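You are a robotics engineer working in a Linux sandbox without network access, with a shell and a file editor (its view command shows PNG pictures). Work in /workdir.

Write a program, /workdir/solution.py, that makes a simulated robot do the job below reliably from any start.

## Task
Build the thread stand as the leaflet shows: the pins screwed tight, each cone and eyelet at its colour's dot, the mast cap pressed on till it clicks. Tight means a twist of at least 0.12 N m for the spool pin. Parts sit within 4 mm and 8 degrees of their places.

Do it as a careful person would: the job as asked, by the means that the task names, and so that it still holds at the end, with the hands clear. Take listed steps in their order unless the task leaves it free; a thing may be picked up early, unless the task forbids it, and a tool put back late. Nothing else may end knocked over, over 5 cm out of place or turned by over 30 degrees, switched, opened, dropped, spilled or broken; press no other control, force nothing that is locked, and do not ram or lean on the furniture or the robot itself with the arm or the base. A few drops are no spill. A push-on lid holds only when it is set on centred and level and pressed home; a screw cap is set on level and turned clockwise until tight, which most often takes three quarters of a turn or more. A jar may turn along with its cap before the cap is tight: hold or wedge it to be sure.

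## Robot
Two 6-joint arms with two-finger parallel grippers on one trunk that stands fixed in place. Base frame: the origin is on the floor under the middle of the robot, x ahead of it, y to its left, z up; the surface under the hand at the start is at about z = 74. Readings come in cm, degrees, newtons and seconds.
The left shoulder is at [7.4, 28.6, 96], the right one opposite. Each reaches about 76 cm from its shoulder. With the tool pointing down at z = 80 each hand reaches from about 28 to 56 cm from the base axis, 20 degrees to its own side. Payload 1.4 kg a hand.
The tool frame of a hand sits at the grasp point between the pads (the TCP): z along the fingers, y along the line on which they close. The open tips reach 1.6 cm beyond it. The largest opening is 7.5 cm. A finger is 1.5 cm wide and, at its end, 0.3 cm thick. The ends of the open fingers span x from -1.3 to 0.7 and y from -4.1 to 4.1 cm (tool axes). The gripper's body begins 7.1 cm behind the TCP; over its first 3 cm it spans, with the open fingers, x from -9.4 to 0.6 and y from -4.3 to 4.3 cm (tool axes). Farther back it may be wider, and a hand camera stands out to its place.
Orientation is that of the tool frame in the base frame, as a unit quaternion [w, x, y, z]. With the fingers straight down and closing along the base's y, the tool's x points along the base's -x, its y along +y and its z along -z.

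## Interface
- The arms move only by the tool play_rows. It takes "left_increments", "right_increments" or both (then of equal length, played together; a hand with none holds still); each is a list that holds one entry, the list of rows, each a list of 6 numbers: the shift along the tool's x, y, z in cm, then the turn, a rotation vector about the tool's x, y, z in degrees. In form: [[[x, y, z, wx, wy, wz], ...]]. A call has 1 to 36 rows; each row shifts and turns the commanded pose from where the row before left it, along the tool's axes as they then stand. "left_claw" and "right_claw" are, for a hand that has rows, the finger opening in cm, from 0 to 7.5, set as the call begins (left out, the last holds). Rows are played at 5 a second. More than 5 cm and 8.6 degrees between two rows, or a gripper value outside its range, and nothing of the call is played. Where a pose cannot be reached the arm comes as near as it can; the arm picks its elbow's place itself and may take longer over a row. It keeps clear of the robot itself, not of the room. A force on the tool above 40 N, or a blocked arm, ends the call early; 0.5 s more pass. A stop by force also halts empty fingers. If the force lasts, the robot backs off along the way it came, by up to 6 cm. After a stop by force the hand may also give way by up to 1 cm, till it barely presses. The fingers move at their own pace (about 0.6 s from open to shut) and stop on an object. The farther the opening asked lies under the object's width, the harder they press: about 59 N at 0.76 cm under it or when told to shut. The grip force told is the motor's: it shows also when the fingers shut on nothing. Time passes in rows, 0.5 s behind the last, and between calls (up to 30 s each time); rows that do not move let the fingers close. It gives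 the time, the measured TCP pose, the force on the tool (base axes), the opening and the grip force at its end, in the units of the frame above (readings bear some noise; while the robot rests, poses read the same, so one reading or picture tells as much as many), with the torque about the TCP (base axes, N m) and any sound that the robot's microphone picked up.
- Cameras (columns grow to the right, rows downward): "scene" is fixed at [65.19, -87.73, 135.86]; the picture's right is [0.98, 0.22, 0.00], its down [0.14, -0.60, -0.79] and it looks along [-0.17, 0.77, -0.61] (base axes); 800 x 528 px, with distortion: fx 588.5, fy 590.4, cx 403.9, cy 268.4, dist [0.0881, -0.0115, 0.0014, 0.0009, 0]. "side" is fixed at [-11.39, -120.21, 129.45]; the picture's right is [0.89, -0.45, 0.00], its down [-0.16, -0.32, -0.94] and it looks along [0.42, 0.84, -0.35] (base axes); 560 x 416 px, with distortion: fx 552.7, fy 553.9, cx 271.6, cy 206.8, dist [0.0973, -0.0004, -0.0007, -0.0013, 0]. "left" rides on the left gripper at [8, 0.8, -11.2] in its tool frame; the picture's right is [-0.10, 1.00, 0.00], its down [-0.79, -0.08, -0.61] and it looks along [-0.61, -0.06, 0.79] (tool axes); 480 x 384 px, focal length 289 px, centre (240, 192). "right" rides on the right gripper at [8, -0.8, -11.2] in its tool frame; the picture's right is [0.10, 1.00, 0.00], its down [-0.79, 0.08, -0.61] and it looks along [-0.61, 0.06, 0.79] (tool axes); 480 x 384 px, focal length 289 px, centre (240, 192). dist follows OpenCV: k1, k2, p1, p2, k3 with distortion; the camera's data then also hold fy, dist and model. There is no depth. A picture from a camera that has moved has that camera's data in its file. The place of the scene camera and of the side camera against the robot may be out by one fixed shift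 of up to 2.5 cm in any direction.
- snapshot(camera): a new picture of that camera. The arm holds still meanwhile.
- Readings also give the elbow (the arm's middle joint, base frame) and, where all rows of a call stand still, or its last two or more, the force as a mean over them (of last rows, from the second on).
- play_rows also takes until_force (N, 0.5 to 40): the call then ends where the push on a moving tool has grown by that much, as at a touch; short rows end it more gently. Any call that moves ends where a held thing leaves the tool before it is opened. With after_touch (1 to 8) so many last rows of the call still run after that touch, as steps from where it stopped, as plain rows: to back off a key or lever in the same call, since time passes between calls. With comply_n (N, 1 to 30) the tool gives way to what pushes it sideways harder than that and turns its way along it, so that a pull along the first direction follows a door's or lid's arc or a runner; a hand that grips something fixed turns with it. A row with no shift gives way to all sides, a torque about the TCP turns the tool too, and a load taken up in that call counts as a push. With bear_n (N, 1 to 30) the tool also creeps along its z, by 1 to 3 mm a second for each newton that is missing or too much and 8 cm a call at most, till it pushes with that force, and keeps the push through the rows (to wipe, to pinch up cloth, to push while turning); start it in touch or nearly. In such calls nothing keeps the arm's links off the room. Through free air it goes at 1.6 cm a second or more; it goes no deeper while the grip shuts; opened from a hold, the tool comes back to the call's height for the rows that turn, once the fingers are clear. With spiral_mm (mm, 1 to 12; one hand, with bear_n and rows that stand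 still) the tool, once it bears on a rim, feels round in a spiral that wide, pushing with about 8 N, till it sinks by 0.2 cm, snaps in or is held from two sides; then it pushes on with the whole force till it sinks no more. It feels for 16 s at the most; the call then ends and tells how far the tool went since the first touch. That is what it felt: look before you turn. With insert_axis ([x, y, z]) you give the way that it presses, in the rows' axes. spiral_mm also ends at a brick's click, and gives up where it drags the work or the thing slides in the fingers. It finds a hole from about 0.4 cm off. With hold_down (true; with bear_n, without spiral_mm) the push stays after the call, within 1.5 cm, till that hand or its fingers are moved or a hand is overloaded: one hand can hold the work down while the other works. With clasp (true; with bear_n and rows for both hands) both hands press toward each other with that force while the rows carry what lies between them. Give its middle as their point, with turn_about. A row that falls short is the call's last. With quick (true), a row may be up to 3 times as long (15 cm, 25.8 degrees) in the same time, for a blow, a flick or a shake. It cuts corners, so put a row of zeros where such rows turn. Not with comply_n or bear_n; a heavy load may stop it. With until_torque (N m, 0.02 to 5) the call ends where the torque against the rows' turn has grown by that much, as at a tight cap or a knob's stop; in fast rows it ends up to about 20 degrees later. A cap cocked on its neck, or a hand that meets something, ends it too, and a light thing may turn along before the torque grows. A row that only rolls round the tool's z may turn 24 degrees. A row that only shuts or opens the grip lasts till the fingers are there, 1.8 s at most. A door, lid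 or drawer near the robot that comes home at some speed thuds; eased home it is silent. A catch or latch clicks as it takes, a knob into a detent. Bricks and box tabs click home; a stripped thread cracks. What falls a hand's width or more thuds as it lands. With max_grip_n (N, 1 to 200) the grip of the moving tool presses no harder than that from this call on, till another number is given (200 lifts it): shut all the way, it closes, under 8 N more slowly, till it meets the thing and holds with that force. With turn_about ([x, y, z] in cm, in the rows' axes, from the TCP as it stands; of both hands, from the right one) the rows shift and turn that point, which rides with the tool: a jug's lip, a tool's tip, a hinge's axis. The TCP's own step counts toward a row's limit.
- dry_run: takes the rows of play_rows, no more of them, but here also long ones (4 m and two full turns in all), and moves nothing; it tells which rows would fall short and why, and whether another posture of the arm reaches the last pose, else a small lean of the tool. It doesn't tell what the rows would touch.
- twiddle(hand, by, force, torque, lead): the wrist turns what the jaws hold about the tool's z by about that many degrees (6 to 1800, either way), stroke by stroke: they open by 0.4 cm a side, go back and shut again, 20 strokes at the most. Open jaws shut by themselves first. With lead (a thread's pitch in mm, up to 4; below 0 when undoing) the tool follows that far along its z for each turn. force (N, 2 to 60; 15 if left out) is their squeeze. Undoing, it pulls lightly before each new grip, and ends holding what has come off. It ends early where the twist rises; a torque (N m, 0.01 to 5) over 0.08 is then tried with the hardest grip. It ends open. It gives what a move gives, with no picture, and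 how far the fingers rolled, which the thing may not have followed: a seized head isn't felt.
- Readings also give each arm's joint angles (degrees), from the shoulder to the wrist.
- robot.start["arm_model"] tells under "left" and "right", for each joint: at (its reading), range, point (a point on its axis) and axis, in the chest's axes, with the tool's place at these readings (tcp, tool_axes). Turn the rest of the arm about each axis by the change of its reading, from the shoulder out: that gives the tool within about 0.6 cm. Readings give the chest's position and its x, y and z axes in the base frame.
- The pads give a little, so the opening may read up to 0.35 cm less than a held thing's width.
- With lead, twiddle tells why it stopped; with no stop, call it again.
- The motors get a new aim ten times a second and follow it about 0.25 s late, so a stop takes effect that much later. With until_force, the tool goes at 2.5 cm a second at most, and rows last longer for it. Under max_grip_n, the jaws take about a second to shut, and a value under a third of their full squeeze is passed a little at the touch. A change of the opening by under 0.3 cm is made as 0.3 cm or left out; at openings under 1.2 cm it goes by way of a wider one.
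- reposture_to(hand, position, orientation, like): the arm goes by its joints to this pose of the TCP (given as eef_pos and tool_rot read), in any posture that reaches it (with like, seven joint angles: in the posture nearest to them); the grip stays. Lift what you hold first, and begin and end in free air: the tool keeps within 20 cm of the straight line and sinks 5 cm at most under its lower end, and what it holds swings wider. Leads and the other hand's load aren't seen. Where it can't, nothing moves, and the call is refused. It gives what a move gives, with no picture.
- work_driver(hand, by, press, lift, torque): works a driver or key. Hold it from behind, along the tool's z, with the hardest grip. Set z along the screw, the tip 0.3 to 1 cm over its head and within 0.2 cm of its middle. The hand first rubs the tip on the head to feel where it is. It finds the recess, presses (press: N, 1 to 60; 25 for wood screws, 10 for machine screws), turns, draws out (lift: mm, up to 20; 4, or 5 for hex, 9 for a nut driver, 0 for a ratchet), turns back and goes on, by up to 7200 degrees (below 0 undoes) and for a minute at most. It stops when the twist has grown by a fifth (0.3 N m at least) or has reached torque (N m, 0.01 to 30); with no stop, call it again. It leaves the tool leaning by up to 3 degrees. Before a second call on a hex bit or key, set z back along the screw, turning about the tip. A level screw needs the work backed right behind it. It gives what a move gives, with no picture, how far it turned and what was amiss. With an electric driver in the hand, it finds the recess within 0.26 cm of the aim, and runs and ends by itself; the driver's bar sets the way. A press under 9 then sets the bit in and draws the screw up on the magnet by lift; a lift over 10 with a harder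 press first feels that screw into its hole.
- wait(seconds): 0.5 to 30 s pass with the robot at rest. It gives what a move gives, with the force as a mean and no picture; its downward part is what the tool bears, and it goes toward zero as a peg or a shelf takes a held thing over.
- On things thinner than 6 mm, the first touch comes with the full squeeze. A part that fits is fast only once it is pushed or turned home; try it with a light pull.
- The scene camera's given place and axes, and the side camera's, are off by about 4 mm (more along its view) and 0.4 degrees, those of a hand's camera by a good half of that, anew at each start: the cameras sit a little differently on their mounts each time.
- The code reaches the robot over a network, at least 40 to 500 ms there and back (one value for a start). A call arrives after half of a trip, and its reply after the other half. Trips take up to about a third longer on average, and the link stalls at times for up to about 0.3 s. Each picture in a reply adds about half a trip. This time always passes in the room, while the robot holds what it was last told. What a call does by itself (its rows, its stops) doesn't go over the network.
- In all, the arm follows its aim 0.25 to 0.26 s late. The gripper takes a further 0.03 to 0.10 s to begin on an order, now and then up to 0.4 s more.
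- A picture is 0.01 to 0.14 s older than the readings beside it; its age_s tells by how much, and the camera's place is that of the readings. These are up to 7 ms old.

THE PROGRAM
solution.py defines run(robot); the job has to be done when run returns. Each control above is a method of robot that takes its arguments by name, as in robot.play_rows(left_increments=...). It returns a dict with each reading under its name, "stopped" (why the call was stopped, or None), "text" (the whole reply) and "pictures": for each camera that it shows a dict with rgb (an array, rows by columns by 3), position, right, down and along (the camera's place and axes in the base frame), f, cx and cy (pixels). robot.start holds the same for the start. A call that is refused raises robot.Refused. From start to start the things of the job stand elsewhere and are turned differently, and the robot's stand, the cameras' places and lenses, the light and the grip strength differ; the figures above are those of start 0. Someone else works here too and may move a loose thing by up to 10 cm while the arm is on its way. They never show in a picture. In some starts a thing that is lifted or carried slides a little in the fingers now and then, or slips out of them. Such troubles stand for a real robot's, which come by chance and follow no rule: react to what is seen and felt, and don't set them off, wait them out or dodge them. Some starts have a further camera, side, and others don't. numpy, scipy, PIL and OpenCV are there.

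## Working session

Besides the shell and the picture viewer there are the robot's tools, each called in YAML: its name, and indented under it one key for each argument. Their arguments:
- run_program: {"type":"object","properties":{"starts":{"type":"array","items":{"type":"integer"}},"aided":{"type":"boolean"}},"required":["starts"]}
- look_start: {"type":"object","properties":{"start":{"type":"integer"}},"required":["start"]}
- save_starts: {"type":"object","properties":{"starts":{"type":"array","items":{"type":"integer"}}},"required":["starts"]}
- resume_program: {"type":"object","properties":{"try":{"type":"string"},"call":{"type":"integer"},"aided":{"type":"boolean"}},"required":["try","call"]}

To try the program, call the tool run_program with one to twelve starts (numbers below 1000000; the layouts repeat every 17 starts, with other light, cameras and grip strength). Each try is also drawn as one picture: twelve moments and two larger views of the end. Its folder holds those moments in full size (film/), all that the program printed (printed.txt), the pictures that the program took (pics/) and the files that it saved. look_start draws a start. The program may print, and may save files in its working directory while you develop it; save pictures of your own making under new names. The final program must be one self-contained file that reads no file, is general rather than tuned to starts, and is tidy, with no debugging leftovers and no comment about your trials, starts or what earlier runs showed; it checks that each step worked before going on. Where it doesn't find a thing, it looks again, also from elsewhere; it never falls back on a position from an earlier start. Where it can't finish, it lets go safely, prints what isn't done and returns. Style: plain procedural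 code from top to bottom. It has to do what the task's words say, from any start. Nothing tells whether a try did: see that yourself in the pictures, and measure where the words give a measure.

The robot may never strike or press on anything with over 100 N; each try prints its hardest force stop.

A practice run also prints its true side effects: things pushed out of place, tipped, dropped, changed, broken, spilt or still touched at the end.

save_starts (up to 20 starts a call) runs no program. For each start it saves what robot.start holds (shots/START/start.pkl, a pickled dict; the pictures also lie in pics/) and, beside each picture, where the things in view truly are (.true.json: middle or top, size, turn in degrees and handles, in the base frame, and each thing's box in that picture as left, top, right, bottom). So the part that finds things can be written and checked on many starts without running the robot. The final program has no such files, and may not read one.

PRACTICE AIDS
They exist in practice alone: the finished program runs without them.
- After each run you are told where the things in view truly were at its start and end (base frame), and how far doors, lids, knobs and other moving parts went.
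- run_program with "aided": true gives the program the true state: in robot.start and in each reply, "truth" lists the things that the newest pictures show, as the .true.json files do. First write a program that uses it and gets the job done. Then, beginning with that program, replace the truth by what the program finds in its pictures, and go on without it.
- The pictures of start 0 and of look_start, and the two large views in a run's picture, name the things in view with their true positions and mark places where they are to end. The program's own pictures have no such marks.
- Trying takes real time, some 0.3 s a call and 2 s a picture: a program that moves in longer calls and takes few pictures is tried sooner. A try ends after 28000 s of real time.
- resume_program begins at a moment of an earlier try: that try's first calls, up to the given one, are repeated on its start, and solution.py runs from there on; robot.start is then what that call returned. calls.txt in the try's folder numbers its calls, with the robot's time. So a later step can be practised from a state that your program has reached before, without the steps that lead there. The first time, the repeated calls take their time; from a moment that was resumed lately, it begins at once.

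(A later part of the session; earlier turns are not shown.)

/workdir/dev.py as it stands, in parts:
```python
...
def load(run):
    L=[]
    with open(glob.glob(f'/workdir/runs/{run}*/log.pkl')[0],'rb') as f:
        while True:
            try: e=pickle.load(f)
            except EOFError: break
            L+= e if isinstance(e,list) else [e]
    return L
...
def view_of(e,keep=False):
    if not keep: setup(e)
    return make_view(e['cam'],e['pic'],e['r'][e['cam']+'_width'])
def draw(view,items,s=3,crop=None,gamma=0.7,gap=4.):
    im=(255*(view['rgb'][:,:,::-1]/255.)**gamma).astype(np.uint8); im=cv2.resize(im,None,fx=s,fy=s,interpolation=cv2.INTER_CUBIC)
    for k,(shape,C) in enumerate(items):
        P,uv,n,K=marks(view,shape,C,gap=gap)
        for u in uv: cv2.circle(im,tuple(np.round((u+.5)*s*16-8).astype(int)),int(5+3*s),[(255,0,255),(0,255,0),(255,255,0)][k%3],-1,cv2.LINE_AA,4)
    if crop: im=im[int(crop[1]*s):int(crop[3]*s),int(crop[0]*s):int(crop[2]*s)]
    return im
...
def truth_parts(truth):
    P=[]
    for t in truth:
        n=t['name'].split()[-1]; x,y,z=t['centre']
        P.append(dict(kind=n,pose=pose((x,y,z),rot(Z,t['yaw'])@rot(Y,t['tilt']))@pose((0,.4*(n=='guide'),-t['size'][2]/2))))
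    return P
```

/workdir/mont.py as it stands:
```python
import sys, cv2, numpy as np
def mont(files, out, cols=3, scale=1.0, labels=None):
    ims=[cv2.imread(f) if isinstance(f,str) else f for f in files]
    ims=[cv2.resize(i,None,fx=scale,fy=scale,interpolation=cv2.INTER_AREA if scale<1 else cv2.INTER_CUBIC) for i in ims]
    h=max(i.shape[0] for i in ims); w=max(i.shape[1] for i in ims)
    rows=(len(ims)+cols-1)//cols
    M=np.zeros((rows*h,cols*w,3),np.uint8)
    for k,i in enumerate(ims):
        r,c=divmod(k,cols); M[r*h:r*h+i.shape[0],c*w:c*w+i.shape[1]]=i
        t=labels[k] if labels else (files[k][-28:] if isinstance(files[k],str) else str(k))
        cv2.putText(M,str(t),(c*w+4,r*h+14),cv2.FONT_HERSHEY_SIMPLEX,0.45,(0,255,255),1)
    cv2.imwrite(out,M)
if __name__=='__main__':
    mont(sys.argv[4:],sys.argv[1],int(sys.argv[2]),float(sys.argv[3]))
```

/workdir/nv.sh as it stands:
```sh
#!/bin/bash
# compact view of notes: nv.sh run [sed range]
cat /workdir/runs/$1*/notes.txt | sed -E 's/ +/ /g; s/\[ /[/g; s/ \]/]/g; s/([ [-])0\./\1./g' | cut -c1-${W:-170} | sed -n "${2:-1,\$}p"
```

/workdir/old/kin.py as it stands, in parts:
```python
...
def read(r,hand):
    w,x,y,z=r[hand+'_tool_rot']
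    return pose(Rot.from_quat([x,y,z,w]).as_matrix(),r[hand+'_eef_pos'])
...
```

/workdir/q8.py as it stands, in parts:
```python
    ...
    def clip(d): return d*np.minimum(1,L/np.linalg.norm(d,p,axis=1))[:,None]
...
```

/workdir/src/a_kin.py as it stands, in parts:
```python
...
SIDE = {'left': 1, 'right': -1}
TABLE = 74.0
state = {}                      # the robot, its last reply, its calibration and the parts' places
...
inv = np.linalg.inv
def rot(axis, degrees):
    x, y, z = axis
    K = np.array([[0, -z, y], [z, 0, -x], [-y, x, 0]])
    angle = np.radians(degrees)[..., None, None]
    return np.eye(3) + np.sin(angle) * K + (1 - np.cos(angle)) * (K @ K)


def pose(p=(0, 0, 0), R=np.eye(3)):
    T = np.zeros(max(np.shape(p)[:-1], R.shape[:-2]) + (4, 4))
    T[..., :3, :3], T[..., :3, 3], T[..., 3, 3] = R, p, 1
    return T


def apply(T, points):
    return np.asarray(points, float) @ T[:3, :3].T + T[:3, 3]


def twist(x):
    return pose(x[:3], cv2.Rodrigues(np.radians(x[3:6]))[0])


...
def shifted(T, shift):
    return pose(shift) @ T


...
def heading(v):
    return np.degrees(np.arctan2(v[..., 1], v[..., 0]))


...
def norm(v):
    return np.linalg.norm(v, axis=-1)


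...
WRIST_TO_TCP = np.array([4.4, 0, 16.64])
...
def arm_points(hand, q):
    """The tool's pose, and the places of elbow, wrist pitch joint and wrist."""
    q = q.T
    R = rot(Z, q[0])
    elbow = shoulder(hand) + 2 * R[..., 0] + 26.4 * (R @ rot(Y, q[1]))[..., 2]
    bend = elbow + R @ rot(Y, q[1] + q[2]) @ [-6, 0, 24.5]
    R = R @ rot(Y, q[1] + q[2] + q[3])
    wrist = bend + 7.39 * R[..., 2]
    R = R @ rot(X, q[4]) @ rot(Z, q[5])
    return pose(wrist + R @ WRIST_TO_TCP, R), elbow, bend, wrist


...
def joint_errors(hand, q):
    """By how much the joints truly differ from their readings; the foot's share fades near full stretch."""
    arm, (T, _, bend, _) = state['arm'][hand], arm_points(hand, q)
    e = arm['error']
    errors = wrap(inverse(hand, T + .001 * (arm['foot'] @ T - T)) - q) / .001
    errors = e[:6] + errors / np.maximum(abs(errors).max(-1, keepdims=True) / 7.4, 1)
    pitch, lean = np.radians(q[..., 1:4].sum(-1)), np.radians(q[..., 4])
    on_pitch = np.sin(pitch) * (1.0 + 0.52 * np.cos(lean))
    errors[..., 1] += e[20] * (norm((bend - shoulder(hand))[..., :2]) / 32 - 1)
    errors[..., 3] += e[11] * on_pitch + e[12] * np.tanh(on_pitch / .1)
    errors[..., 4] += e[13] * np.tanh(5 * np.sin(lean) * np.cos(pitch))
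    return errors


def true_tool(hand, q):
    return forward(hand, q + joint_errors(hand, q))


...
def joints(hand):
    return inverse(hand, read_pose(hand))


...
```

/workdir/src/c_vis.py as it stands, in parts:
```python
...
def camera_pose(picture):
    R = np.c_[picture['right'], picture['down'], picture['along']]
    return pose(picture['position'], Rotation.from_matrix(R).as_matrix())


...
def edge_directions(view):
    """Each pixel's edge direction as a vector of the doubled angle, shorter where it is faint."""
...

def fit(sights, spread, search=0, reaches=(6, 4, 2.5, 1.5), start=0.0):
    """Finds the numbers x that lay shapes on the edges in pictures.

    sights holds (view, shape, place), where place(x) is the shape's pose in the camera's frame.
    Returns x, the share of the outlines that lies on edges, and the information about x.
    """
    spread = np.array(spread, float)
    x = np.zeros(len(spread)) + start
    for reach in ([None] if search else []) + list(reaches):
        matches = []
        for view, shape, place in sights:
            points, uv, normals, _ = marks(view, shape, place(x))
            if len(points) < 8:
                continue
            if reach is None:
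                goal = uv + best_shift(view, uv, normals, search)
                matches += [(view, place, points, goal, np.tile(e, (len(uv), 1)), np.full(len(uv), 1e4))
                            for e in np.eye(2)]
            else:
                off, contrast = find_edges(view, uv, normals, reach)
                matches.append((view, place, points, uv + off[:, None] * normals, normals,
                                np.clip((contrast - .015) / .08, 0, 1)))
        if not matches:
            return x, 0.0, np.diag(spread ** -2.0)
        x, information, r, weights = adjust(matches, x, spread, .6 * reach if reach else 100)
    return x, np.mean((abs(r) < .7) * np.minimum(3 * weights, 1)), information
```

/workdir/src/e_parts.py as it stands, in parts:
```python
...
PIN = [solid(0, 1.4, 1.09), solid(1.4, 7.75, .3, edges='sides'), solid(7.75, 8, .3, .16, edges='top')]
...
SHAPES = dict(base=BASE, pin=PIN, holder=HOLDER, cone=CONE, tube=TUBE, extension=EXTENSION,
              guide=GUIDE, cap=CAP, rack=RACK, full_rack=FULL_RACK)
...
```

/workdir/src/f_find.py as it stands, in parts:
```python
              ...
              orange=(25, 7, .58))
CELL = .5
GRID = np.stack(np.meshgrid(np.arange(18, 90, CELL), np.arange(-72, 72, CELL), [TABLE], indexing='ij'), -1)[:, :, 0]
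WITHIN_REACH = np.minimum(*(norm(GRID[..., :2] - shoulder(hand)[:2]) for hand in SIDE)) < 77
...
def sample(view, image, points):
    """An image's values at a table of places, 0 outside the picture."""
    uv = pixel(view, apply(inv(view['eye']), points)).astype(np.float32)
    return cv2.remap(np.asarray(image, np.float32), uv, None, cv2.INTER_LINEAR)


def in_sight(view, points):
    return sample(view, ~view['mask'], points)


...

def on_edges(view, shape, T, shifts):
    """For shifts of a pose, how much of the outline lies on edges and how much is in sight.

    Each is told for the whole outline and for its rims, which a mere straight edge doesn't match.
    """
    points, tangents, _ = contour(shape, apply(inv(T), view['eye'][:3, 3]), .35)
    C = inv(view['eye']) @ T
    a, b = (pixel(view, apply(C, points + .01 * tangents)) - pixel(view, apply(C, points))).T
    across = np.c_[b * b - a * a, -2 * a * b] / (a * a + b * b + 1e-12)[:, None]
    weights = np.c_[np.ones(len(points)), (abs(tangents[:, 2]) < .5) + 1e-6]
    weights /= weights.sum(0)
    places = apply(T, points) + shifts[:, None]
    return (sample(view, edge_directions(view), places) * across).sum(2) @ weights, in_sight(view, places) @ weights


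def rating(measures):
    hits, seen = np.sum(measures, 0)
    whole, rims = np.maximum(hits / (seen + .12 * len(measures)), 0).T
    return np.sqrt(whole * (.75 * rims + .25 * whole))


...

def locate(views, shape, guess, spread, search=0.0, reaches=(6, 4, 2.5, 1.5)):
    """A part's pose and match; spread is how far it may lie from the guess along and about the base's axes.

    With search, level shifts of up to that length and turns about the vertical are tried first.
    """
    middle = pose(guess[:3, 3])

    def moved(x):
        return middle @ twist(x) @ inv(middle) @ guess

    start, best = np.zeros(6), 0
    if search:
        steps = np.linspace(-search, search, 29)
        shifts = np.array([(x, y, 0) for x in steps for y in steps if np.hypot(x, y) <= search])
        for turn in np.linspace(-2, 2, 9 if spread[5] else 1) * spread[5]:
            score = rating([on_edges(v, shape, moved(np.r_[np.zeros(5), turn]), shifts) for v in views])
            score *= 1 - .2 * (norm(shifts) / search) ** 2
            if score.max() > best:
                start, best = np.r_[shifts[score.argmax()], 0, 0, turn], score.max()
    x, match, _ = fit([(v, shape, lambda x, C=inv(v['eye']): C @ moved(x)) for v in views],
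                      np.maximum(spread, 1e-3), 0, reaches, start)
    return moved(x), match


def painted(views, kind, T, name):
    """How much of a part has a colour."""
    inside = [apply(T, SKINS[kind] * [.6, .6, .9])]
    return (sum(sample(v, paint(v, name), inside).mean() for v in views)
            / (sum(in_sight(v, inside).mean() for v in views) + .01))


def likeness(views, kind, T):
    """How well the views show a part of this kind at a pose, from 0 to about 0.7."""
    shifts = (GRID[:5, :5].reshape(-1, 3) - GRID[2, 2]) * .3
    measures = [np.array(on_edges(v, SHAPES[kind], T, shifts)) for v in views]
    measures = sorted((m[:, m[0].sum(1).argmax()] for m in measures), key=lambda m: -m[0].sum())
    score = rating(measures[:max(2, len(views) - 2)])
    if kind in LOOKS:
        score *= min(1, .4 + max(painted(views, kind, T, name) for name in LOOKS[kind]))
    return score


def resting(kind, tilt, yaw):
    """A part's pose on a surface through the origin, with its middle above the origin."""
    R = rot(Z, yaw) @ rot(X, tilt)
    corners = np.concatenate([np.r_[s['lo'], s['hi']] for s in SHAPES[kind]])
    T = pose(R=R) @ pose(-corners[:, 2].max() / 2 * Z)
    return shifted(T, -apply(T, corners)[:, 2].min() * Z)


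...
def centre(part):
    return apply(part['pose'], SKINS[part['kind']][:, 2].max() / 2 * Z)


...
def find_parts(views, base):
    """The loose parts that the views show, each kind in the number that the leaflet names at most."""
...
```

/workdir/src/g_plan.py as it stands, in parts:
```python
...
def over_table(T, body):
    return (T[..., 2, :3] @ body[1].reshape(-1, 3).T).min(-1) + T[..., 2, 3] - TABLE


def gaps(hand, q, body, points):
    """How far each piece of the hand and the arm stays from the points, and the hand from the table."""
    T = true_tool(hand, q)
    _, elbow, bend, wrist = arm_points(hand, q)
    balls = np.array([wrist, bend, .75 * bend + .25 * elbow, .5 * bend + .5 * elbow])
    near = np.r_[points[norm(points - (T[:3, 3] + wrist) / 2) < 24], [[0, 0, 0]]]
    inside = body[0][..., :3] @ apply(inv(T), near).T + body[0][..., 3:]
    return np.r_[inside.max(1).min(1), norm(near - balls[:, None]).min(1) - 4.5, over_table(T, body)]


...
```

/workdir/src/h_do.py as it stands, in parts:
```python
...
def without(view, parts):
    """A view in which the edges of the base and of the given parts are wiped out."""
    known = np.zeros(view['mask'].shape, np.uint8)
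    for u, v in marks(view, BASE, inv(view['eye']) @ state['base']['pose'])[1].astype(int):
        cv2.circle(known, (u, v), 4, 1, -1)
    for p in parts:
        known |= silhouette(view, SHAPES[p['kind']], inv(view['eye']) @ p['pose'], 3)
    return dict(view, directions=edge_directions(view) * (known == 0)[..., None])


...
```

View /workdir/v/a.png

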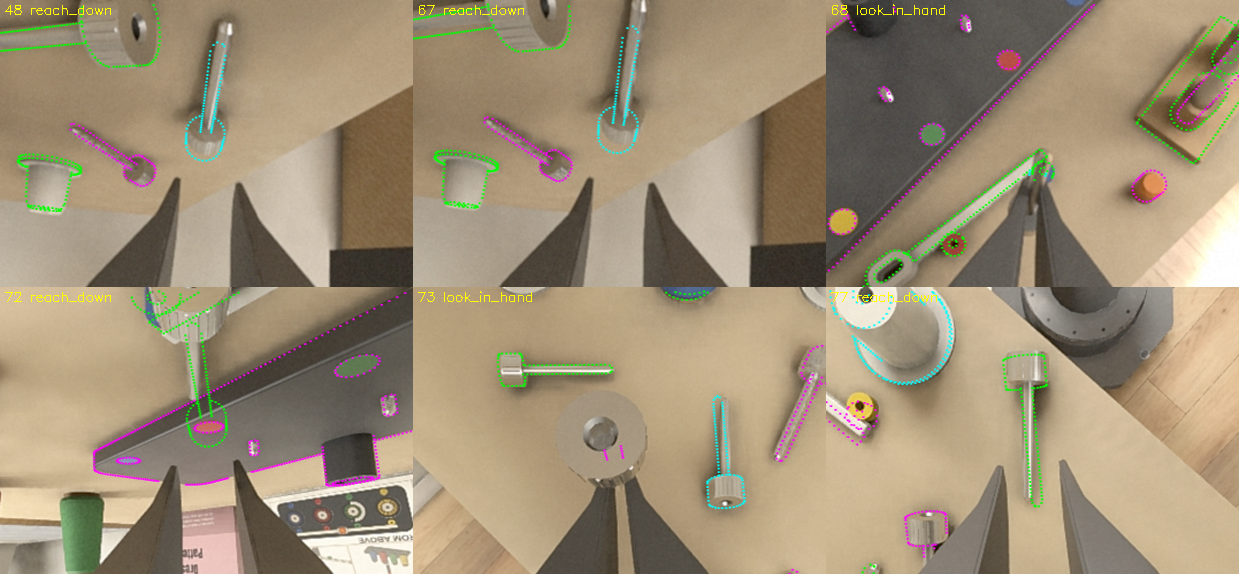

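View /workdir/runs/033_start37/film/05_505s.png

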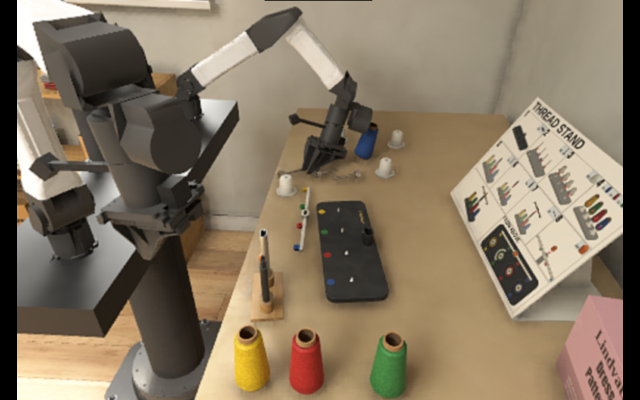

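```bash
cd /workdir && ls runs/033_start37/pics | head -5; cat > q17.py <<'E'
from dev import *
import json
out=[]
for s in (0,3):
    st=pickle.load(open(f'shots/{s}/start.pkl','rb')); p=st['pictures']['scene']; im=p['rgb'][:,:,::-1].copy(); im=(255*(im/255.)**.6).astype(np.uint8)
    eye=camera_pose(p); K=np.array([[p['f'],0,p['cx']],[0,p.get('fy',p['f']),p['cy']],[0,0,1]])
    S=2; im=cv2.resize(im,None,fx=S,fy=S); allu=[]
    def pr(P): return cv2.projectPoints(apply(inv(eye),P),np.zeros(3),np.zeros(3),K,np.array(p['dist'],float))[0][:,0]*S
    state['reply']=st
    for h in SIDE:
        q=joints(h); T,el,be,wr=arm_points(h,q); R=rot(Z,q[0])@rot(Y,q[1:4].sum())
        t=np.linspace(0,6.28,24); 
        for x in (-3,-6,-9):
            for u in pr(wr+(R@np.c_[np.full(24,x),3.2*np.cos(t),3.2*np.sin(t)].T).T): cv2.circle(im,tuple(u.astype(int)),1,{-3:(0,255,0),-6:(0,255,255),-9:(255,0,255)}[x],-1)
        for u in pr(np.array([T[:3,3],el,be,wr])): cv2.circle(im,tuple(u.astype(int)),3,(0,0,255),-1)
        if h=='right': c=pr(wr[None])[0].astype(int)
    im=cv2.copyMakeBorder(im,300,300,300,300,0); out.append(im[c[1]+300-200:c[1]+300+230,c[0]+300-230:c[0]+300+230])
mont(out,'v/a.png',2,1,['0','3'])
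E
python3 q17.py
```

```text
000_left.json
000_left.png
000_right.json
000_right.png
000_scene.json
```

View /workdir/v/a.png

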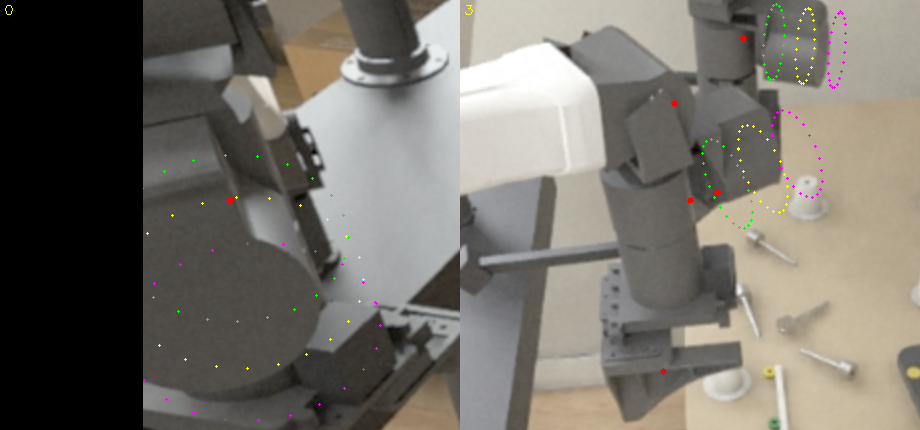

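```bash
cd /workdir && python3 - <<'E'
p='src/a_kin.py'; s=open(p).read()
s=s.replace('''    """The tool's pose, and the places of elbow, wrist pitch joint and wrist."""''','''    """The tool's pose, and the places of elbow, wrist pitch joint, wrist and the motor behind the wrist."""''')
s=s.replace('''    R = R @ rot(X, q[4]) @ rot(Z, q[5])
    return pose(wrist + R @ WRIST_TO_TCP, R), elbow, bend, wrist
''','''    motor = wrist - 4.8 * R[..., 0]
    R = R @ rot(X, q[4]) @ rot(Z, q[5])
    return pose(wrist + R @ WRIST_TO_TCP, R), elbow, bend, wrist, motor
''')
s=s.replace("arm, (T, _, bend, _) = state","arm, (T, _, bend, *_) = state")
open(p,'w').write(s)
p='src/g_plan.py'; s=open(p).read()
s=s.replace('''    T = true_tool(hand, q)
    _, elbow, bend, wrist = arm_points(hand, q)
    balls = np.array([wrist, bend,''','''    T, elbow, bend, wrist, motor = arm_points(hand, q + joint_errors(hand, q))
    balls = np.array([wrist, motor, bend,''')
s=s.replace("norm(near - balls[:, None]).min(1) - 4.5, over_table(T, body)]","norm(near - balls[:, None]).min(1) - 4.5,\n                 min(over_table(T, body), balls[:, 2].min() - 4.5 - TABLE)]")
s=s.replace("and the hand from the table.","and last how far from the table.")
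open(p,'w').write(s)
E
cat > q18.py <<'E'
from dev import *
def cue(view):
    f=cv2.GaussianBlur(view['rgb'].astype(np.float32),(0,0),.9)+8
    l=np.log(f); ch=np.dstack([l[...,0]-l[...,2],l[...,1]-(l[...,0]+l[...,2])/2,l.mean(2)])
    med=np.median(ch[:250].reshape(-1,3),0)
    return ch-med
ims=[];names=[]
for run,i in (('033_start37',48),('033_start37',72),('032',15),('033_start37',3),('021_start19',2),('021_start24',2)):
    e=load(run)[i]; 
    v=dict(rgb=e['pic']['rgb']); d=cue(v); c=(slice(0,230),slice(130,370))
    for im in (v['rgb'][...,::-1],np.dstack([np.clip(128+d[...,0]*300,0,255)]*3).astype(np.uint8)): ims.append(np.ascontiguousarray(im[c])); names.append(f'{run[-2:]} {i}')
mont(ims,'v/a.png',4,1.25,names)
E
python3 q18.py
```

```text
(no output)
```

View /workdir/v/a.png

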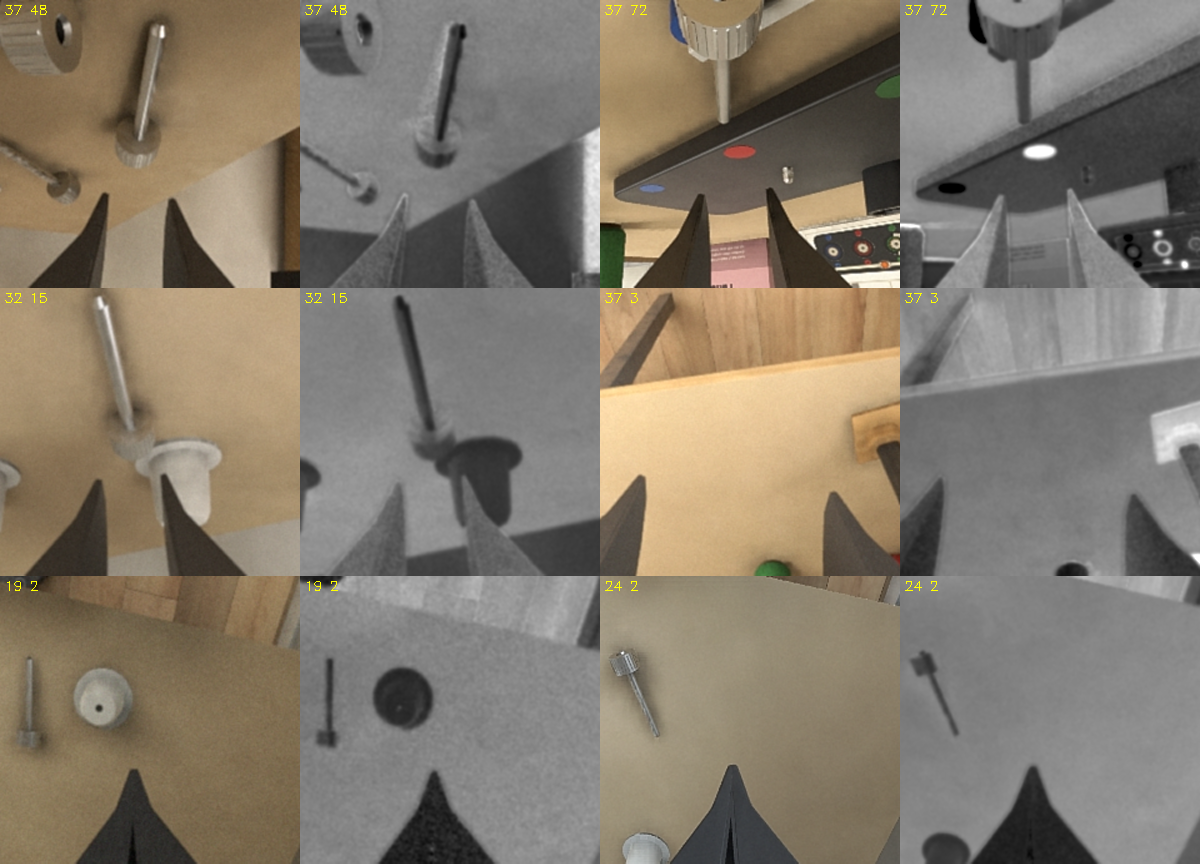

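```bash
cd /workdir && python3 - <<'E'
p='src/f_find.py'; s=open(p).read()
s=s.replace('''def on_edges(view, shape, T, shifts):
    """For shifts of a pose, how much of the outline lies on edges and how much is in sight.

    Each is told for the whole outline and for its rims, which a mere straight edge doesn't match.
    """
''','''def greyness(view):
    """How much less warm than its surroundings each pixel is. Steel shows so on the table; shadows don't."""
    if 'grey' not in view:
        light = cv2.GaussianBlur(view['rgb'].astype(np.float32), (0, 0), 1.1) + 8
        warmth = np.log(light[..., 0] / light[..., 2])
        around = (cv2.medianBlur(np.clip(128 + 120 * warmth, 0, 255).astype(np.uint8), 91) - 127.5) / 120
        view['grey'] = np.clip((around - warmth - .02) / .12, 0, 1) * ~view['mask']
    return view['grey']


def on_steel(view, T, shifts):
    """For shifts of a lying pin's pose, how far its body is grey and the table round it is not."""
    side = np.cross(Z, apply(inv(T), view['eye'][:3, 3]))
    groups = [(.4, np.linspace(2, 6.5, 8), [0]), (.3, [7, 7.4, 7.7], [0]), (.3, [.25, .7, 1.15], [-.65, 0, .65]),
              (-.4, [8.5, 8.9, 9.4], [0]), (-.5, [2.6, 4, 5.5, 7, 7.8], [-.9, .9]), (-.3, [-.9, -1.3], [-.6, 0, .6])]
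    probes = np.array([[*(z * Z + y * side / norm(side)), weight / len(zs) / len(ys)]
                       for weight, zs, ys in groups for z in zs for y in ys])
    places = apply(T, probes[:, :3]) + shifts[:, None]
    return sample(view, greyness(view), places) @ probes[:, 3], in_sight(view, places) @ np.maximum(probes[:, 3], 0)


def on_edges(view, shape, T, shifts):
    """For shifts of a pose, how much of the outline lies on edges and how much is in sight.

    Each is told for the whole outline and for its rims, which a mere straight edge doesn't match.
    """
''')
s=s.replace('''    return (sample(view, edge_directions(view), places) * across).sum(2) @ weights, in_sight(view, places) @ weights
''','''    measures = np.array([(sample(view, edge_directions(view), places) * across).sum(2), in_sight(view, places)]) @ weights
    if shape is PIN and T[2, 2] < .5 and T[2, 3] < TABLE + 2:
        measures = measures * [.4, 0] + np.array(on_steel(view, T, shifts))[..., None] * [.6, 1]
    return measures
''')
s=s.replace("measures = [np.array(on_edges(v, SHAPES[kind], T, shifts)) for v in views]","measures = [on_edges(v, SHAPES[kind], T, shifts) for v in views]")
s=s.replace("    return dict(view, directions=edge_directions(view) * (known == 0)[..., None])","XX")
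open(p,'w').write(s)
p='src/h_do.py'; s=open(p).read()
s=s.replace("    return dict(view, directions=edge_directions(view) * (known == 0)[..., None])","    return dict(view, directions=edge_directions(view) * (known == 0)[..., None], grey=greyness(view) * (known == 0))")
open(p,'w').write(s)
E
cat > q19.py <<'E'
# close-up benchmark for lying pins
from dev import *
rng=np.random.default_rng(0)
for run in sys.argv[1:]:
    for i,e in enumerate(load(run)):
        if e['tag'] not in('reach_down','take') or not e['truth']: continue
        v=view_of(e); tcp=true_tool(v['hand'],v['q'])[:3,3]
        P=[p for p in truth_parts(e['truth']) if p['kind']=='pin' and abs(p['pose'][2,2])<.5]
        near=min(truth_parts(e['truth']),key=lambda p:norm((centre(p)-tcp)[:2]))
        P=[p for p in P if norm((centre(p)-tcp)[:2])<3.5]
        if not P: continue
        T=P[0]['pose']; ax=T[:3,2]*[1,1,0]; errs=[];ms=[]
        for k in range(4):
            G=shifted(T,ax*[-1.3,1.3,0,0][k]+np.r_[rng.normal(0,.3,2),0]); R,m=locate([v],PIN,G,[.6,.6,.12,0,0,6],2.2); errs.append((centre(dict(kind='pin',pose=R))-centre(P[0]))@ax); ms.append(m)
        rev=shifted(resting('pin',97,heading(ax)-90),centre(P[0])*[1,1,0]+TABLE*Z); Rr,mr=locate([v],PIN,rev,[.6,.6,.12,0,0,6],2.2)
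        print(run[-2:],i,'err',np.array(errs),'m %.2f like %.2f'%(np.mean(ms),likeness([v],'pin',R)),'rev %.2f %.2f'%(mr,likeness([v],'pin',Rr)), int(rev[:3,2]@ax>0))
E
python3 q19.py 027 032 033_start35 033_start37 | head -40
```

```text
32 0 err [-1.23  1.14 -0.12 -0.09] m 0.57 like 0.53 rev 0.44 0.39 0
32 5 err [-0.99  1.37  0.48  0.41] m 0.56 like 0.45 rev 0.35 0.32 0
32 10 err [-1.49  1.57  0.25  0.15] m 0.44 like 0.48 rev 0.33 0.56 0
32 15 err [-1.49  1.58 -0.2   0.11] m 0.37 like 0.54 rev 0.27 0.40 0
32 34 err [-1.14  1.19 -0.19 -0.07] m 0.42 like 0.65 rev 0.16 0.41 0
32 36 err [-0.1   0.27 -0.02  0.03] m 0.38 like 0.76 rev 0.29 0.53 0
35 34 err [-1.84  1.61 -0.17 -0.11] m 0.46 like 0.44 rev 0.43 0.27 0
35 39 err [-0.17  0.04  0.01  0.02] m 0.48 like 0.79 rev 0.36 0.52 0
35 44 err [-0.29  0.24  0.08  0.06] m 0.53 like 0.71 rev 0.32 0.52 0
35 49 err [-1.56  0.28  0.17  0.15] m 0.64 like 0.45 rev 0.37 0.49 0
37 43 err [-0.9   0.06 -0.01 -0.04] m 0.47 like 0.66 rev 0.35 0.41 0
37 48 err [-1.92  0.82 -0.16 -0.33] m 0.34 like 0.46 rev 0.24 0.51 0
37 67 err [-0.96  1.58 -0.19  0.18] m 0.43 like 0.42 rev 0.27 0.44 0
37 72 err [-2.01  0.65  0.3   0.04] m 0.08 like 0.15 rev 0.04 0.26 0
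37 77 err [-1.97  2.1   0.11 -0.35] m 0.07 like 0.00 rev 0.00 0.00 0
37 80 err [-1.83  2.82  0.43 -0.74] m 0.10 like 0.00 rev 0.01 0.00 0
37 85 err [-0.12  0.32  0.31  0.31] m 0.61 like 0.72 rev 0.31 0.44 0
37 87 err [-0.3   1.3  -0.13 -0.13] m 0.59 like 0.75 rev 0.37 0.52 0
37 92 err [-0.72  0.6   0.32  0.32] m 0.51 like 0.73 rev 0.35 0.51 0
37 94 err [-1.27  2.42  0.96  1.71] m 0.10 like 0.06 rev 0.06 0.19 0
37 99 err [-1.22  1.4  -0.42 -0.18] m 0.60 like 0.73 rev 0.48 0.34 0
37 101 err [-1.64  0.82 -0.13 -0.13] m 0.64 like 0.44 rev 0.43 0.34 0
```

```bash
cd /workdir && python3 - <<'E'
p='src/f_find.py'; s=open(p).read()
a=s.index("    middle = pose(guess[:3, 3])\n"); b=s.index("def painted(")
s=s[:a]+'''    def moved(T, x):
        return pose(T[:3, 3]) @ twist(x) @ pose(-T[:3, 3]) @ T

    if search:
        steps = np.linspace(-search, search, 29)
        shifts = np.array([(x, y, 0) for x in steps for y in steps if np.hypot(x, y) <= search])
        turned = [moved(guess, np.r_[np.zeros(5), a]) for a in np.linspace(-2, 2, 9 if spread[5] else 1) * spread[5]]
        scores = np.array([rating([on_edges(v, shape, T, shifts) for v in views]) for T in turned])
        turn, shift = np.unravel_index(np.argmax(scores * (1 - .15 * (norm(shifts) / search) ** 2)), scores.shape)
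        guess = shifted(turned[turn], shifts[shift])
    x, match, _ = fit([(v, shape, lambda x, C=inv(v['eye']): C @ moved(guess, x)) for v in views],
                      np.maximum(spread, 1e-3), 0, reaches)
    return moved(guess, x), match


'''+s[b:]
open(p,'w').write(s)
p='src/c_vis.py'; s=open(p).read()
s=s.replace("reaches=(6, 4, 2.5, 1.5), start=0.0):","reaches=(6, 4, 2.5, 1.5)):").replace("x = np.zeros(len(spread)) + start","x = np.zeros(len(spread))")
open(p,'w').write(s)
E
python3 q19.py 032 033_start35 033_start37 | head -40
```

```text
32 0 err [-1.89 -0.59 -1.4  -1.42] m 0.39 like 0.58 rev 0.20 0.49 0
32 5 err [-1.85  0.46 -1.41 -1.4 ] m 0.45 like 0.43 rev 0.18 0.47 0
32 10 err [-1.65  2.27  0.22 -1.61] m 0.41 like 0.41 rev 0.29 0.56 0
32 15 err [-1.82 -0.21 -0.35 -0.42] m 0.32 like 0.55 rev 0.35 0.36 0
32 34 err [-0.15 -0.15 -0.15 -0.15] m 0.54 like 0.64 rev 0.18 0.42 0
32 36 err [-0.01 -0.01 -0.01 -0.02] m 0.42 like 0.78 rev 0.31 0.53 0
35 34 err [-2.59 -0.16 -1.88 -1.9 ] m 0.36 like 0.41 rev 0.19 0.44 0
35 39 err [0.   0.01 0.01 0.  ] m 0.48 like 0.80 rev 0.47 0.57 0
35 44 err [-0.02  0.08  0.07  0.06] m 0.56 like 0.71 rev 0.35 0.53 0
35 49 err [-1.   -1.13 -1.33 -1.35] m 0.42 like 0.53 rev 0.27 0.55 0
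37 43 err [-0.06 -0.06 -0.06 -0.06] m 0.55 like 0.66 rev 0.37 0.36 0
37 48 err [-3.18 -0.48 -0.49 -2.24] m 0.47 like 0.49 rev 0.20 0.51 0
37 67 err [-2.13  1.6  -1.76 -1.87] m 0.36 like 0.67 rev 0.48 0.40 0
37 72 err [-2.87  0.39  0.4   0.39] m 0.12 like 0.21 rev 0.02 0.35 0
37 77 err [-2.33  2.31 -0.85 -1.09] m 0.12 like 0.15 rev 0.16 0.20 0
37 80 err [-2.22  2.91  1.18 -1.  ] m 0.15 like 0.19 rev 0.15 0.24 0
37 85 err [0.31 0.32 0.31 0.32] m 0.67 like 0.71 rev 0.39 0.46 0
37 87 err [-0.14 -0.13 -0.22 -0.23] m 0.62 like 0.76 rev 0.35 0.52 0
37 92 err [0.32 0.33 0.33 0.33] m 0.57 like 0.73 rev 0.36 0.51 0
37 94 err [-2.09  3.22  1.07  2.85] m 0.12 like 0.22 rev 0.08 0.22 0
37 99 err [-0.72 -0.72 -0.61 -0.72] m 0.63 like 0.77 rev 0.59 0.33 0
37 101 err [-1.97  0.01 -1.79 -1.97] m 0.52 like 0.48 rev 0.31 0.46 0
```

```bash
cd /workdir && cat > q20.py <<'E'
from dev import *
ims=[];nm=[]
for run,i in eval(sys.argv[1]):
    e=load(run)[i]; v=view_of(e); tcp=true_tool(v['hand'],v['q'])[:3,3]
    P=[p for p in truth_parts(e['truth']) if p['kind']=='pin' and norm((centre(p)-tcp)[:2])<3.5][0]; T=P['pose']; ax=T[:3,2]*[1,1,0]
    sh=np.outer(np.arange(-2,2.1,.5),ax); print(run,i,'steel',on_steel(v,T,sh)[0],on_steel(v,T,sh)[1][4],'z',T[2,3].round(2),T[2,2].round(2)); print('     rating',rating([on_edges(v,PIN,T,sh)]))
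    g=dict(v,rgb=np.dstack([greyness(v)*255]*3).astype(np.uint8))
    for w in (v,g): ims.append(draw(w,[(PIN,inv(v['eye'])@T)],1.2,(130,0,370,230),gap=7.)); nm.append(str(i))
mont(ims,'v/a.png',4,1,nm)
E
python3 q20.py "[('032',0),('033_start35',34),('033_start37',101),('033_start37',77)]"
```

```text
032 0 steel [0.59 0.69 0.66 0.6  0.46 0.3  0.22 0.27 0.34] 1.0 z 75.19 -0.12
     rating [0.46 0.53 0.52 0.49 0.41 0.29 0.24 0.3  0.39]
033_start35 34 steel [0.47 0.42 0.43 0.5  0.49 0.38 0.33 0.39 0.36] 1.0 z 75.19 -0.12
     rating [0.38 0.36 0.38 0.44 0.44 0.35 0.3  0.34 0.31]
033_start37 101 steel [0.32 0.34 0.35 0.47 0.47 0.37 0.34 0.35 0.34] 1.0 z 75.29 -0.12
     rating [0.23 0.25 0.26 0.34 0.35 0.28 0.26 0.26 0.28]
033_start37 77 steel [ 0.05 -0.04  0.02  0.04 -0.04  0.05 -0.02 -0.04  0.05] 1.0 z 75.29 -0.12
     rating [0.   0.   0.   0.   0.   0.   0.   0.   0.03]
```

View /workdir/v/a.png

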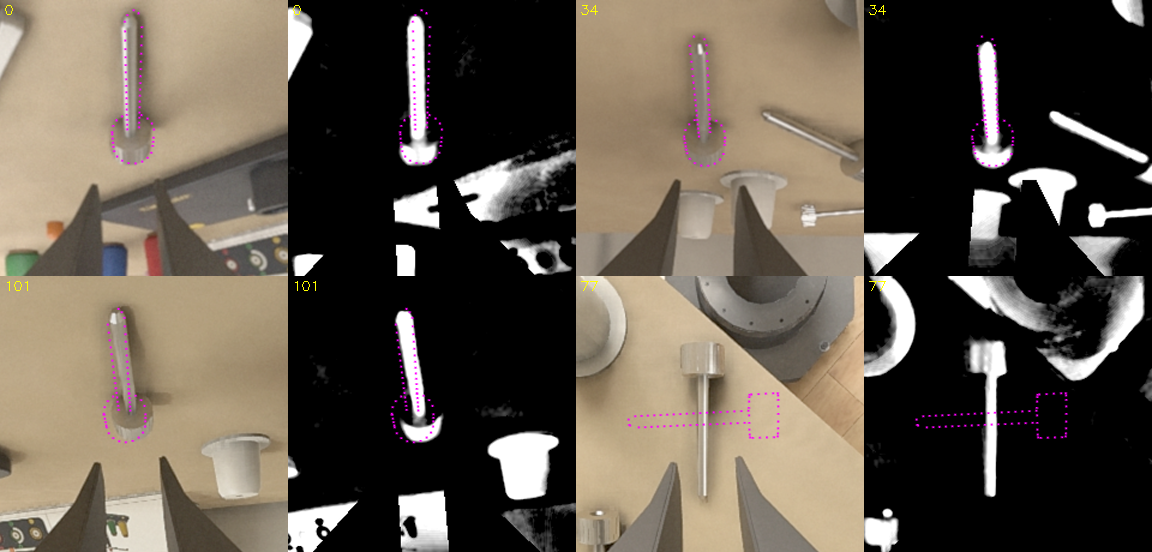

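```bash
cd /workdir && python3 - <<'E'
p='src/f_find.py'; s=open(p).read()
a=s.index('def on_steel'); b=s.index('def on_edges')
s=s[:a]+'''def on_steel(view, T, shifts):
    """For shifts of a lying pin's pose, how far its top is grey and the table round it is not."""
    probes = np.array([[*(apply(T, z * Z) + y * np.cross(T[:3, 2], Z) + up * Z), weight / len(zs) / len(ys)]
                       for weight, zs, ys, up in STEEL_PROBES for z in zs for y in ys])
    places = probes[:, :3] + shifts[:, None]
    return sample(view, greyness(view), places) @ probes[:, 3], in_sight(view, places) @ np.maximum(probes[:, 3], 0)


'''+s[b:]
s=s.replace('''CELL = .5
''','''# Where a lying pin is grey and where not: weight, places along it, places across it, height over its axis.
STEEL_PROBES = [(.35, np.linspace(2, 6.5, 8), [0], .15), (.3, [7, 7.4, 7.8], [0], .1), (.35, [.2, .7, 1.2], [-.5, 0, .5], .95),
                (-.4, [8.7, 9.1, 9.6], [0], 0), (-.5, [3.5, 5, 6.5, 7.8], [-.9, .9], 0), (-.3, [-.6, -1.1], [-.5, 0, .5], 1)]
CELL = .5
''')
open(p,'w').write(s)
E
python3 q19.py 032 033_start35 033_start37 | grep -vE '^37 (72|77|80|94) ' | head -40
```

```text
32 0 err [-0.18 -0.19 -0.17 -0.22] m 0.65 like 0.80 rev 0.18 0.45 0
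32 5 err [0.31 0.46 0.43 0.32] m 0.66 like 0.78 rev 0.15 0.42 0
32 10 err [0.24 0.23 0.22 0.22] m 0.60 like 0.71 rev 0.39 0.50 0
32 15 err [-0.22  0.59 -0.22 -0.22] m 0.44 like 0.64 rev 0.45 0.34 0
32 34 err [-0.17 -0.17 -0.17 -0.17] m 0.55 like 0.57 rev 0.18 0.39 0
32 36 err [-0.01 -0.01 -0.01 -0.01] m 0.42 like 0.74 rev 0.27 0.51 0
35 34 err [-0.2  -0.16 -0.15 -0.18] m 0.57 like 0.78 rev 0.29 0.33 0
35 39 err [0.   0.01 0.01 0.01] m 0.49 like 0.78 rev 0.34 0.59 0
35 44 err [0.07 0.08 0.07 0.06] m 0.58 like 0.68 rev 0.35 0.52 0
35 49 err [0.15 0.17 0.13 0.14] m 0.73 like 0.78 rev 0.34 0.48 0
37 43 err [-0.05 -0.05 -0.05 -0.05] m 0.55 like 0.58 rev 0.37 0.38 0
37 48 err [-0.52 -0.44 -0.47 -0.48] m 0.67 like 0.79 rev 0.20 0.46 0
37 67 err [-0.17 -0.13 -0.15 -0.15] m 0.75 like 0.79 rev 0.50 0.38 0
37 85 err [0.32 0.32 0.32 0.32] m 0.67 like 0.75 rev 0.38 0.46 0
37 87 err [-0.14 -0.13 -0.17 -0.18] m 0.64 like 0.74 rev 0.49 0.50 0
37 92 err [0.32 0.32 0.32 0.32] m 0.58 like 0.76 rev 0.36 0.44 0
37 99 err [-0.25 -0.25 -0.24 -0.25] m 0.71 like 0.79 rev 0.59 0.34 0
37 101 err [-0.02  0.01  0.    0.01] m 0.79 like 0.80 rev 0.22 0.45 0
```

```bash
cd /workdir && python3 - <<'E'
p='src/f_find.py'; s=open(p).read()
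a=s.index('def on_steel'); b=s.index('def on_edges')
s=s[:a]+'''def on_steel(view, T, shifts):
    """For shifts of a lying pin's pose, how far rod and nut are grey and the table round them is not."""
    grey, seen = [], []
    for along, across, up in STEEL_PROBES:
        places = shifts[:, None] + [apply(T, z * Z) + y * np.cross(T[:3, 2], Z) + up * Z for z in along for y in across]
        grey.append(sample(view, greyness(view), places).mean(1))
        seen.append(in_sight(view, places).mean(1))
    rod, tip, nut, beside, ahead, behind = grey
    return (np.sqrt(np.maximum(.55 * rod + .45 * tip - .7 * beside - .55 * ahead, 0) * np.maximum(nut - .7 * behind, 0)),
            np.sqrt(seen[0] * seen[2]))


'''+s[b:]
a=s.index('# Where a lying pin is grey'); b=s.index('CELL = .5')
s=s[:a]+'''# Places along, across and over a lying pin's axis: on its rod, tip and nut, then beside, ahead of and behind it.
STEEL_PROBES = [(np.linspace(2, 6.5, 8), [0], .15), ([7, 7.4, 7.8], [0], .1), ([.2, .7, 1.2], [-.5, 0, .5], .95),
                ([3.5, 5, 6.5, 7.8], [-.9, .9], 0), ([8.7, 9.1, 9.6], [0], 0), ([-.6, -1.1], [-.5, 0, .5], 1)]
'''+s[b:]
open(p,'w').write(s)
E
python3 q19.py 032 033_start35 033_start37 | grep -vE '^37 (72|77|80|94) ' | awk '{e=$0; sub(/.*\] /,"",e); printf "%s | ", e} END{print ""}'; grep -h '^take' runs/03[23]*/notes.txt runs/027*/notes.txt| awk '{k=$2; m=$(NF-1); l=$NF; if(k!="pin"){M[k]=M[k]" "m"/"l}} END{for(k in M) print k, substr(M[k],1,200)}' | sed 's/0\././g'
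cat > q21.py <<'E'
from dev import *
import dev,time
_c=candidates; allc=[]
def candidates(*a):
    r=_c(*a)
    if a[1]=='pin': allc.extend(r)
    return r
dev.candidates=candidates
for s in map(int,sys.argv[1:]):
    run=f'0[23][1356]_start{s}'; L=load(run); st=pickle.load(open(f'v/s{s}.pkl' if s<34 else sorted(glob.glob(f'runs/{run}/s1??.?.pkl'))[0],'rb')); state.clear(); state.update(st); state['reply']=L[0]['r']
    V=[view_of(e,True) for e in L if e['tag'] in('survey','cal','calibrate','watch') and e['r']['time']<135]; allc.clear()
    F=find_parts(V,st['parts'][0]); old=[p for p in st['parts'] if p['kind']=='pin']; new=[p for p in F if p['kind']=='pin']
    junk=[p['score'] for p in allc if min(norm(centre(p)-centre(o)) for o in old)>3]
    print(s,len(V),len(F),np.array([p['score'] for p in new]),'moved',np.array([min(norm((p['pose']-o['pose'])[:3,3]) for o in old) for p in new]),'junk %.2f'%max(junk+[0]),flush=True)
E
(python3 q21.py 17 18 19 20 21 22 23 24 25 > v/o1.txt 2>&1 &); python3 q21.py 26 27 28 29 30 31 32 33 35 37 2>&1 | tail -12; cat v/o1.txt | tail -10
```

```text
m 0.65 like 0.80 rev 0.18 0.39 0 | m 0.67 like 0.78 rev 0.22 0.28 0 | m 0.60 like 0.66 rev 0.29 0.32 0 | m 0.41 like 0.58 rev 0.45 0.34 0 | m 0.46 like 0.52 rev 0.13 0.14 0 | m 0.42 like 0.75 rev 0.25 0.42 0 | m 0.57 like 0.78 rev 0.29 0.31 0 | m 0.49 like 0.78 rev 0.33 0.56 0 | m 0.58 like 0.67 rev 0.32 0.42 0 | m 0.73 like 0.78 rev 0.39 0.33 0 | m 0.44 like 0.47 rev 0.29 0.34 0 | m 0.68 like 0.79 rev 0.17 0.32 0 | m 0.75 like 0.79 rev 0.50 0.38 0 | m 0.67 like 0.75 rev 0.24 0.32 0 | m 0.67 like 0.74 rev 0.33 0.40 0 | m 0.56 like 0.75 rev 0.27 0.30 0 | m 0.71 like 0.79 rev 0.58 0.34 0 | m 0.79 like 0.79 rev 0.21 0.26 0 | 
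cap  1.00/.77 1.00/.77
guide  .89/.63 .76/.57 .82/.66 .31/.28 .73/.63
base  .81/.67 .88/.59 .88/.60
extension  .92/.59 .75/.50 .76/.59
tube  .82/.54 .69/.49 .75/.46
holder  .83/.58 .81/.55 .81/.50 .75/.47 .46/.44 .68/.55 .90/.59 .76/.60 .86/.52 .84/.55 .70/.53 .88/.55 .85/.58 .76/.57 .74/.53
cone  .88/.60 .85/.61 .87/.61 .88/.63 .86/.63 .87/.64 .87/.64 .85/.63 .86/.63 .87/.63 .89/.63 .87/.63 .87/.63 .88/.63 .88/.63 .88/.64 .87/.61 .90/.62 .92/.63 .79/.55
Still running in the background as job /tmp/bash_jobs.1000/ccc09d086e58 (pid 7047).
```

```bash
cd /workdir && tail -20 /tmp/bash_jobs.1000/ccc09d086e58/stdout | grep -E '^[0-9]+ ' | cut -c1-110; W=100 ./nv.sh 033_start35 | awk '/DONE cone/{n++} n>=4{print} /DONE tube/{exit}' | grep -vE 'take|down' | sed -E 's/ M$//' | head -34
```

```text
26 30 16 [0.71 0.71 0.71 0.63] moved [0.   0.13 0.   0.  ] junk 0.21
27 30 16 [0.68 0.65 0.64 0.63] moved [0.   0.02 0.   0.01] junk 0.38
28 30 16 [0.71 0.65 0.58 0.47] moved [0.   0.   0.   1.03] junk 0.44
29 30 16 [0.71 0.68 0.5  0.4 ] moved [0.11 0.   0.55 0.1 ] junk 0.33
30 30 16 [0.71 0.7  0.68 0.64] moved [1.44 0.13 0.03 0.01] junk 0.28
31 30 16 [0.66 0.63 0.6  0.58] moved [0.1  0.14 0.75 0.69] junk 0.48
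32 30 16 [0.72 0.64 0.61 0.35] moved [0.   0.   0.87 0.  ] junk 0.46
33 30 16 [0.7  0.44 0.43 0.38] moved [0.32 0.79 1.43 1.48] junk 0.31
35 30 16 [0.72 0.48 0.45 0.45] moved [0.04 0.78 0.72 0.04] junk 0.29
37 30 16 [0.68 0.65 0.62 0.54] moved [0.   0.11 1.3  0.77] junk 0.26
17 28 16 [0.71 0.67 0.63 0.51] moved [0.14 0.   0.   1.7 ] junk 0.36
18 28 16 [0.75 0.74 0.6  0.56] moved [0.06 0.12 0.26 0.8 ] junk 0.29
19 28 16 [0.7  0.7  0.66 0.45] moved [0.   0.15 0.43 0.64] junk 0.31
20 28 16 [0.71 0.69 0.64 0.52] moved [0.07 0.61 0.   0.82] junk 0.38
21 28 16 [0.71 0.64 0.63 0.62] moved [0.   1.03 0.04 0.04] junk 0.37
22 28 16 [0.67 0.66 0.59 0.41] moved [0.   0.06 0.04 0.  ] junk 0.25
23 28 16 [0.7  0.7  0.58 0.49] moved [0.09 0.   0.13 0.78] junk 0.39
24 28 16 [0.64 0.62 0.59 0.55] moved [0.29 0.   0.02 0.49] junk 0.48
25 28 16 [0.7  0.7  0.61 0.53] moved [0.   0.   0.   0.42] junk 0.32
DONE cone t=1893.5 real=2254 (array([.08, .14, .]), -44.0, 0)
move 2.54 True [39. -36. 81.] [53. -15. 76.] 45
 [86 look_in_hand t=1912]
 held [-.08 -. -. .09 .37 -.06] .87
 target [.04 .11 .04] .79 [.06 .07 .02] .87
 level 1.90 [.52 .2 2.65] 2.85 F=[-5 -1 7]
 [87 look_in_hand t=1918]
 held [-.02 . .02 .02 .71 -.02] .89
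 target [.04 .22 .15] .79 [.06 .19 .14] .77
 level 1.90 [.45 .14 2.55] 2.72 F=[-4 -2 3]
 [88 look_in_hand t=1926]
 held [-.04 .01 .03 .03 .32 -.02] .91
 target [-.03 .33 .11] .79 [-.02 .31 .1] .81
 level 1.90 [.55 .19 2.61] 2.79 F=[3 0 6] M=[-
 [89 look_in_hand t=1934]
 held [-.01 . . . .52 -.02] .93
 target [.01 .25 .1] .82 [.03 .21 .09] .76
 level 1.90 [.52 .28 2.6] 2.77 F=[-1 -1 5]
 [90 look_in_hand t=1939]
 held [-.01 -. . .01 .35 .] .92
 target [.03 .14 .11] .82 [.04 .12 .1] .79
 level 1.90 [.44 .09 2.61] 2.79 F=[0 1 3] M=[0
 [91 look_in_hand t=1946]
 held [-.01 . .01 -. .13 -.01] .92
 target [.02 .14 .11] .84 [.04 .1 .1] .84
 level 1.90 [.68 .28 2.55] 2.73 F=[-3 -2 7]
 [92 look_in_hand t=1952]
 held [-.02 -.01 .02 -.02 .19 .08] .95
 target [-.03 .34 .11] .81 [-.01 .3 .1] .74
 level 1.90 [-.02 -.03 2.14] 2.23 F=[0 0 0] M=[-
 level -.20 [.05 -.07 .02] .12 F=[-1 0 1]
 sits [.19 .02 .02 .25] .70 [-. -.06 -.06] .87
DONE tube t=1965.2 real=2402 (array([.09, .03, -.05]), -73.0, 0)
```

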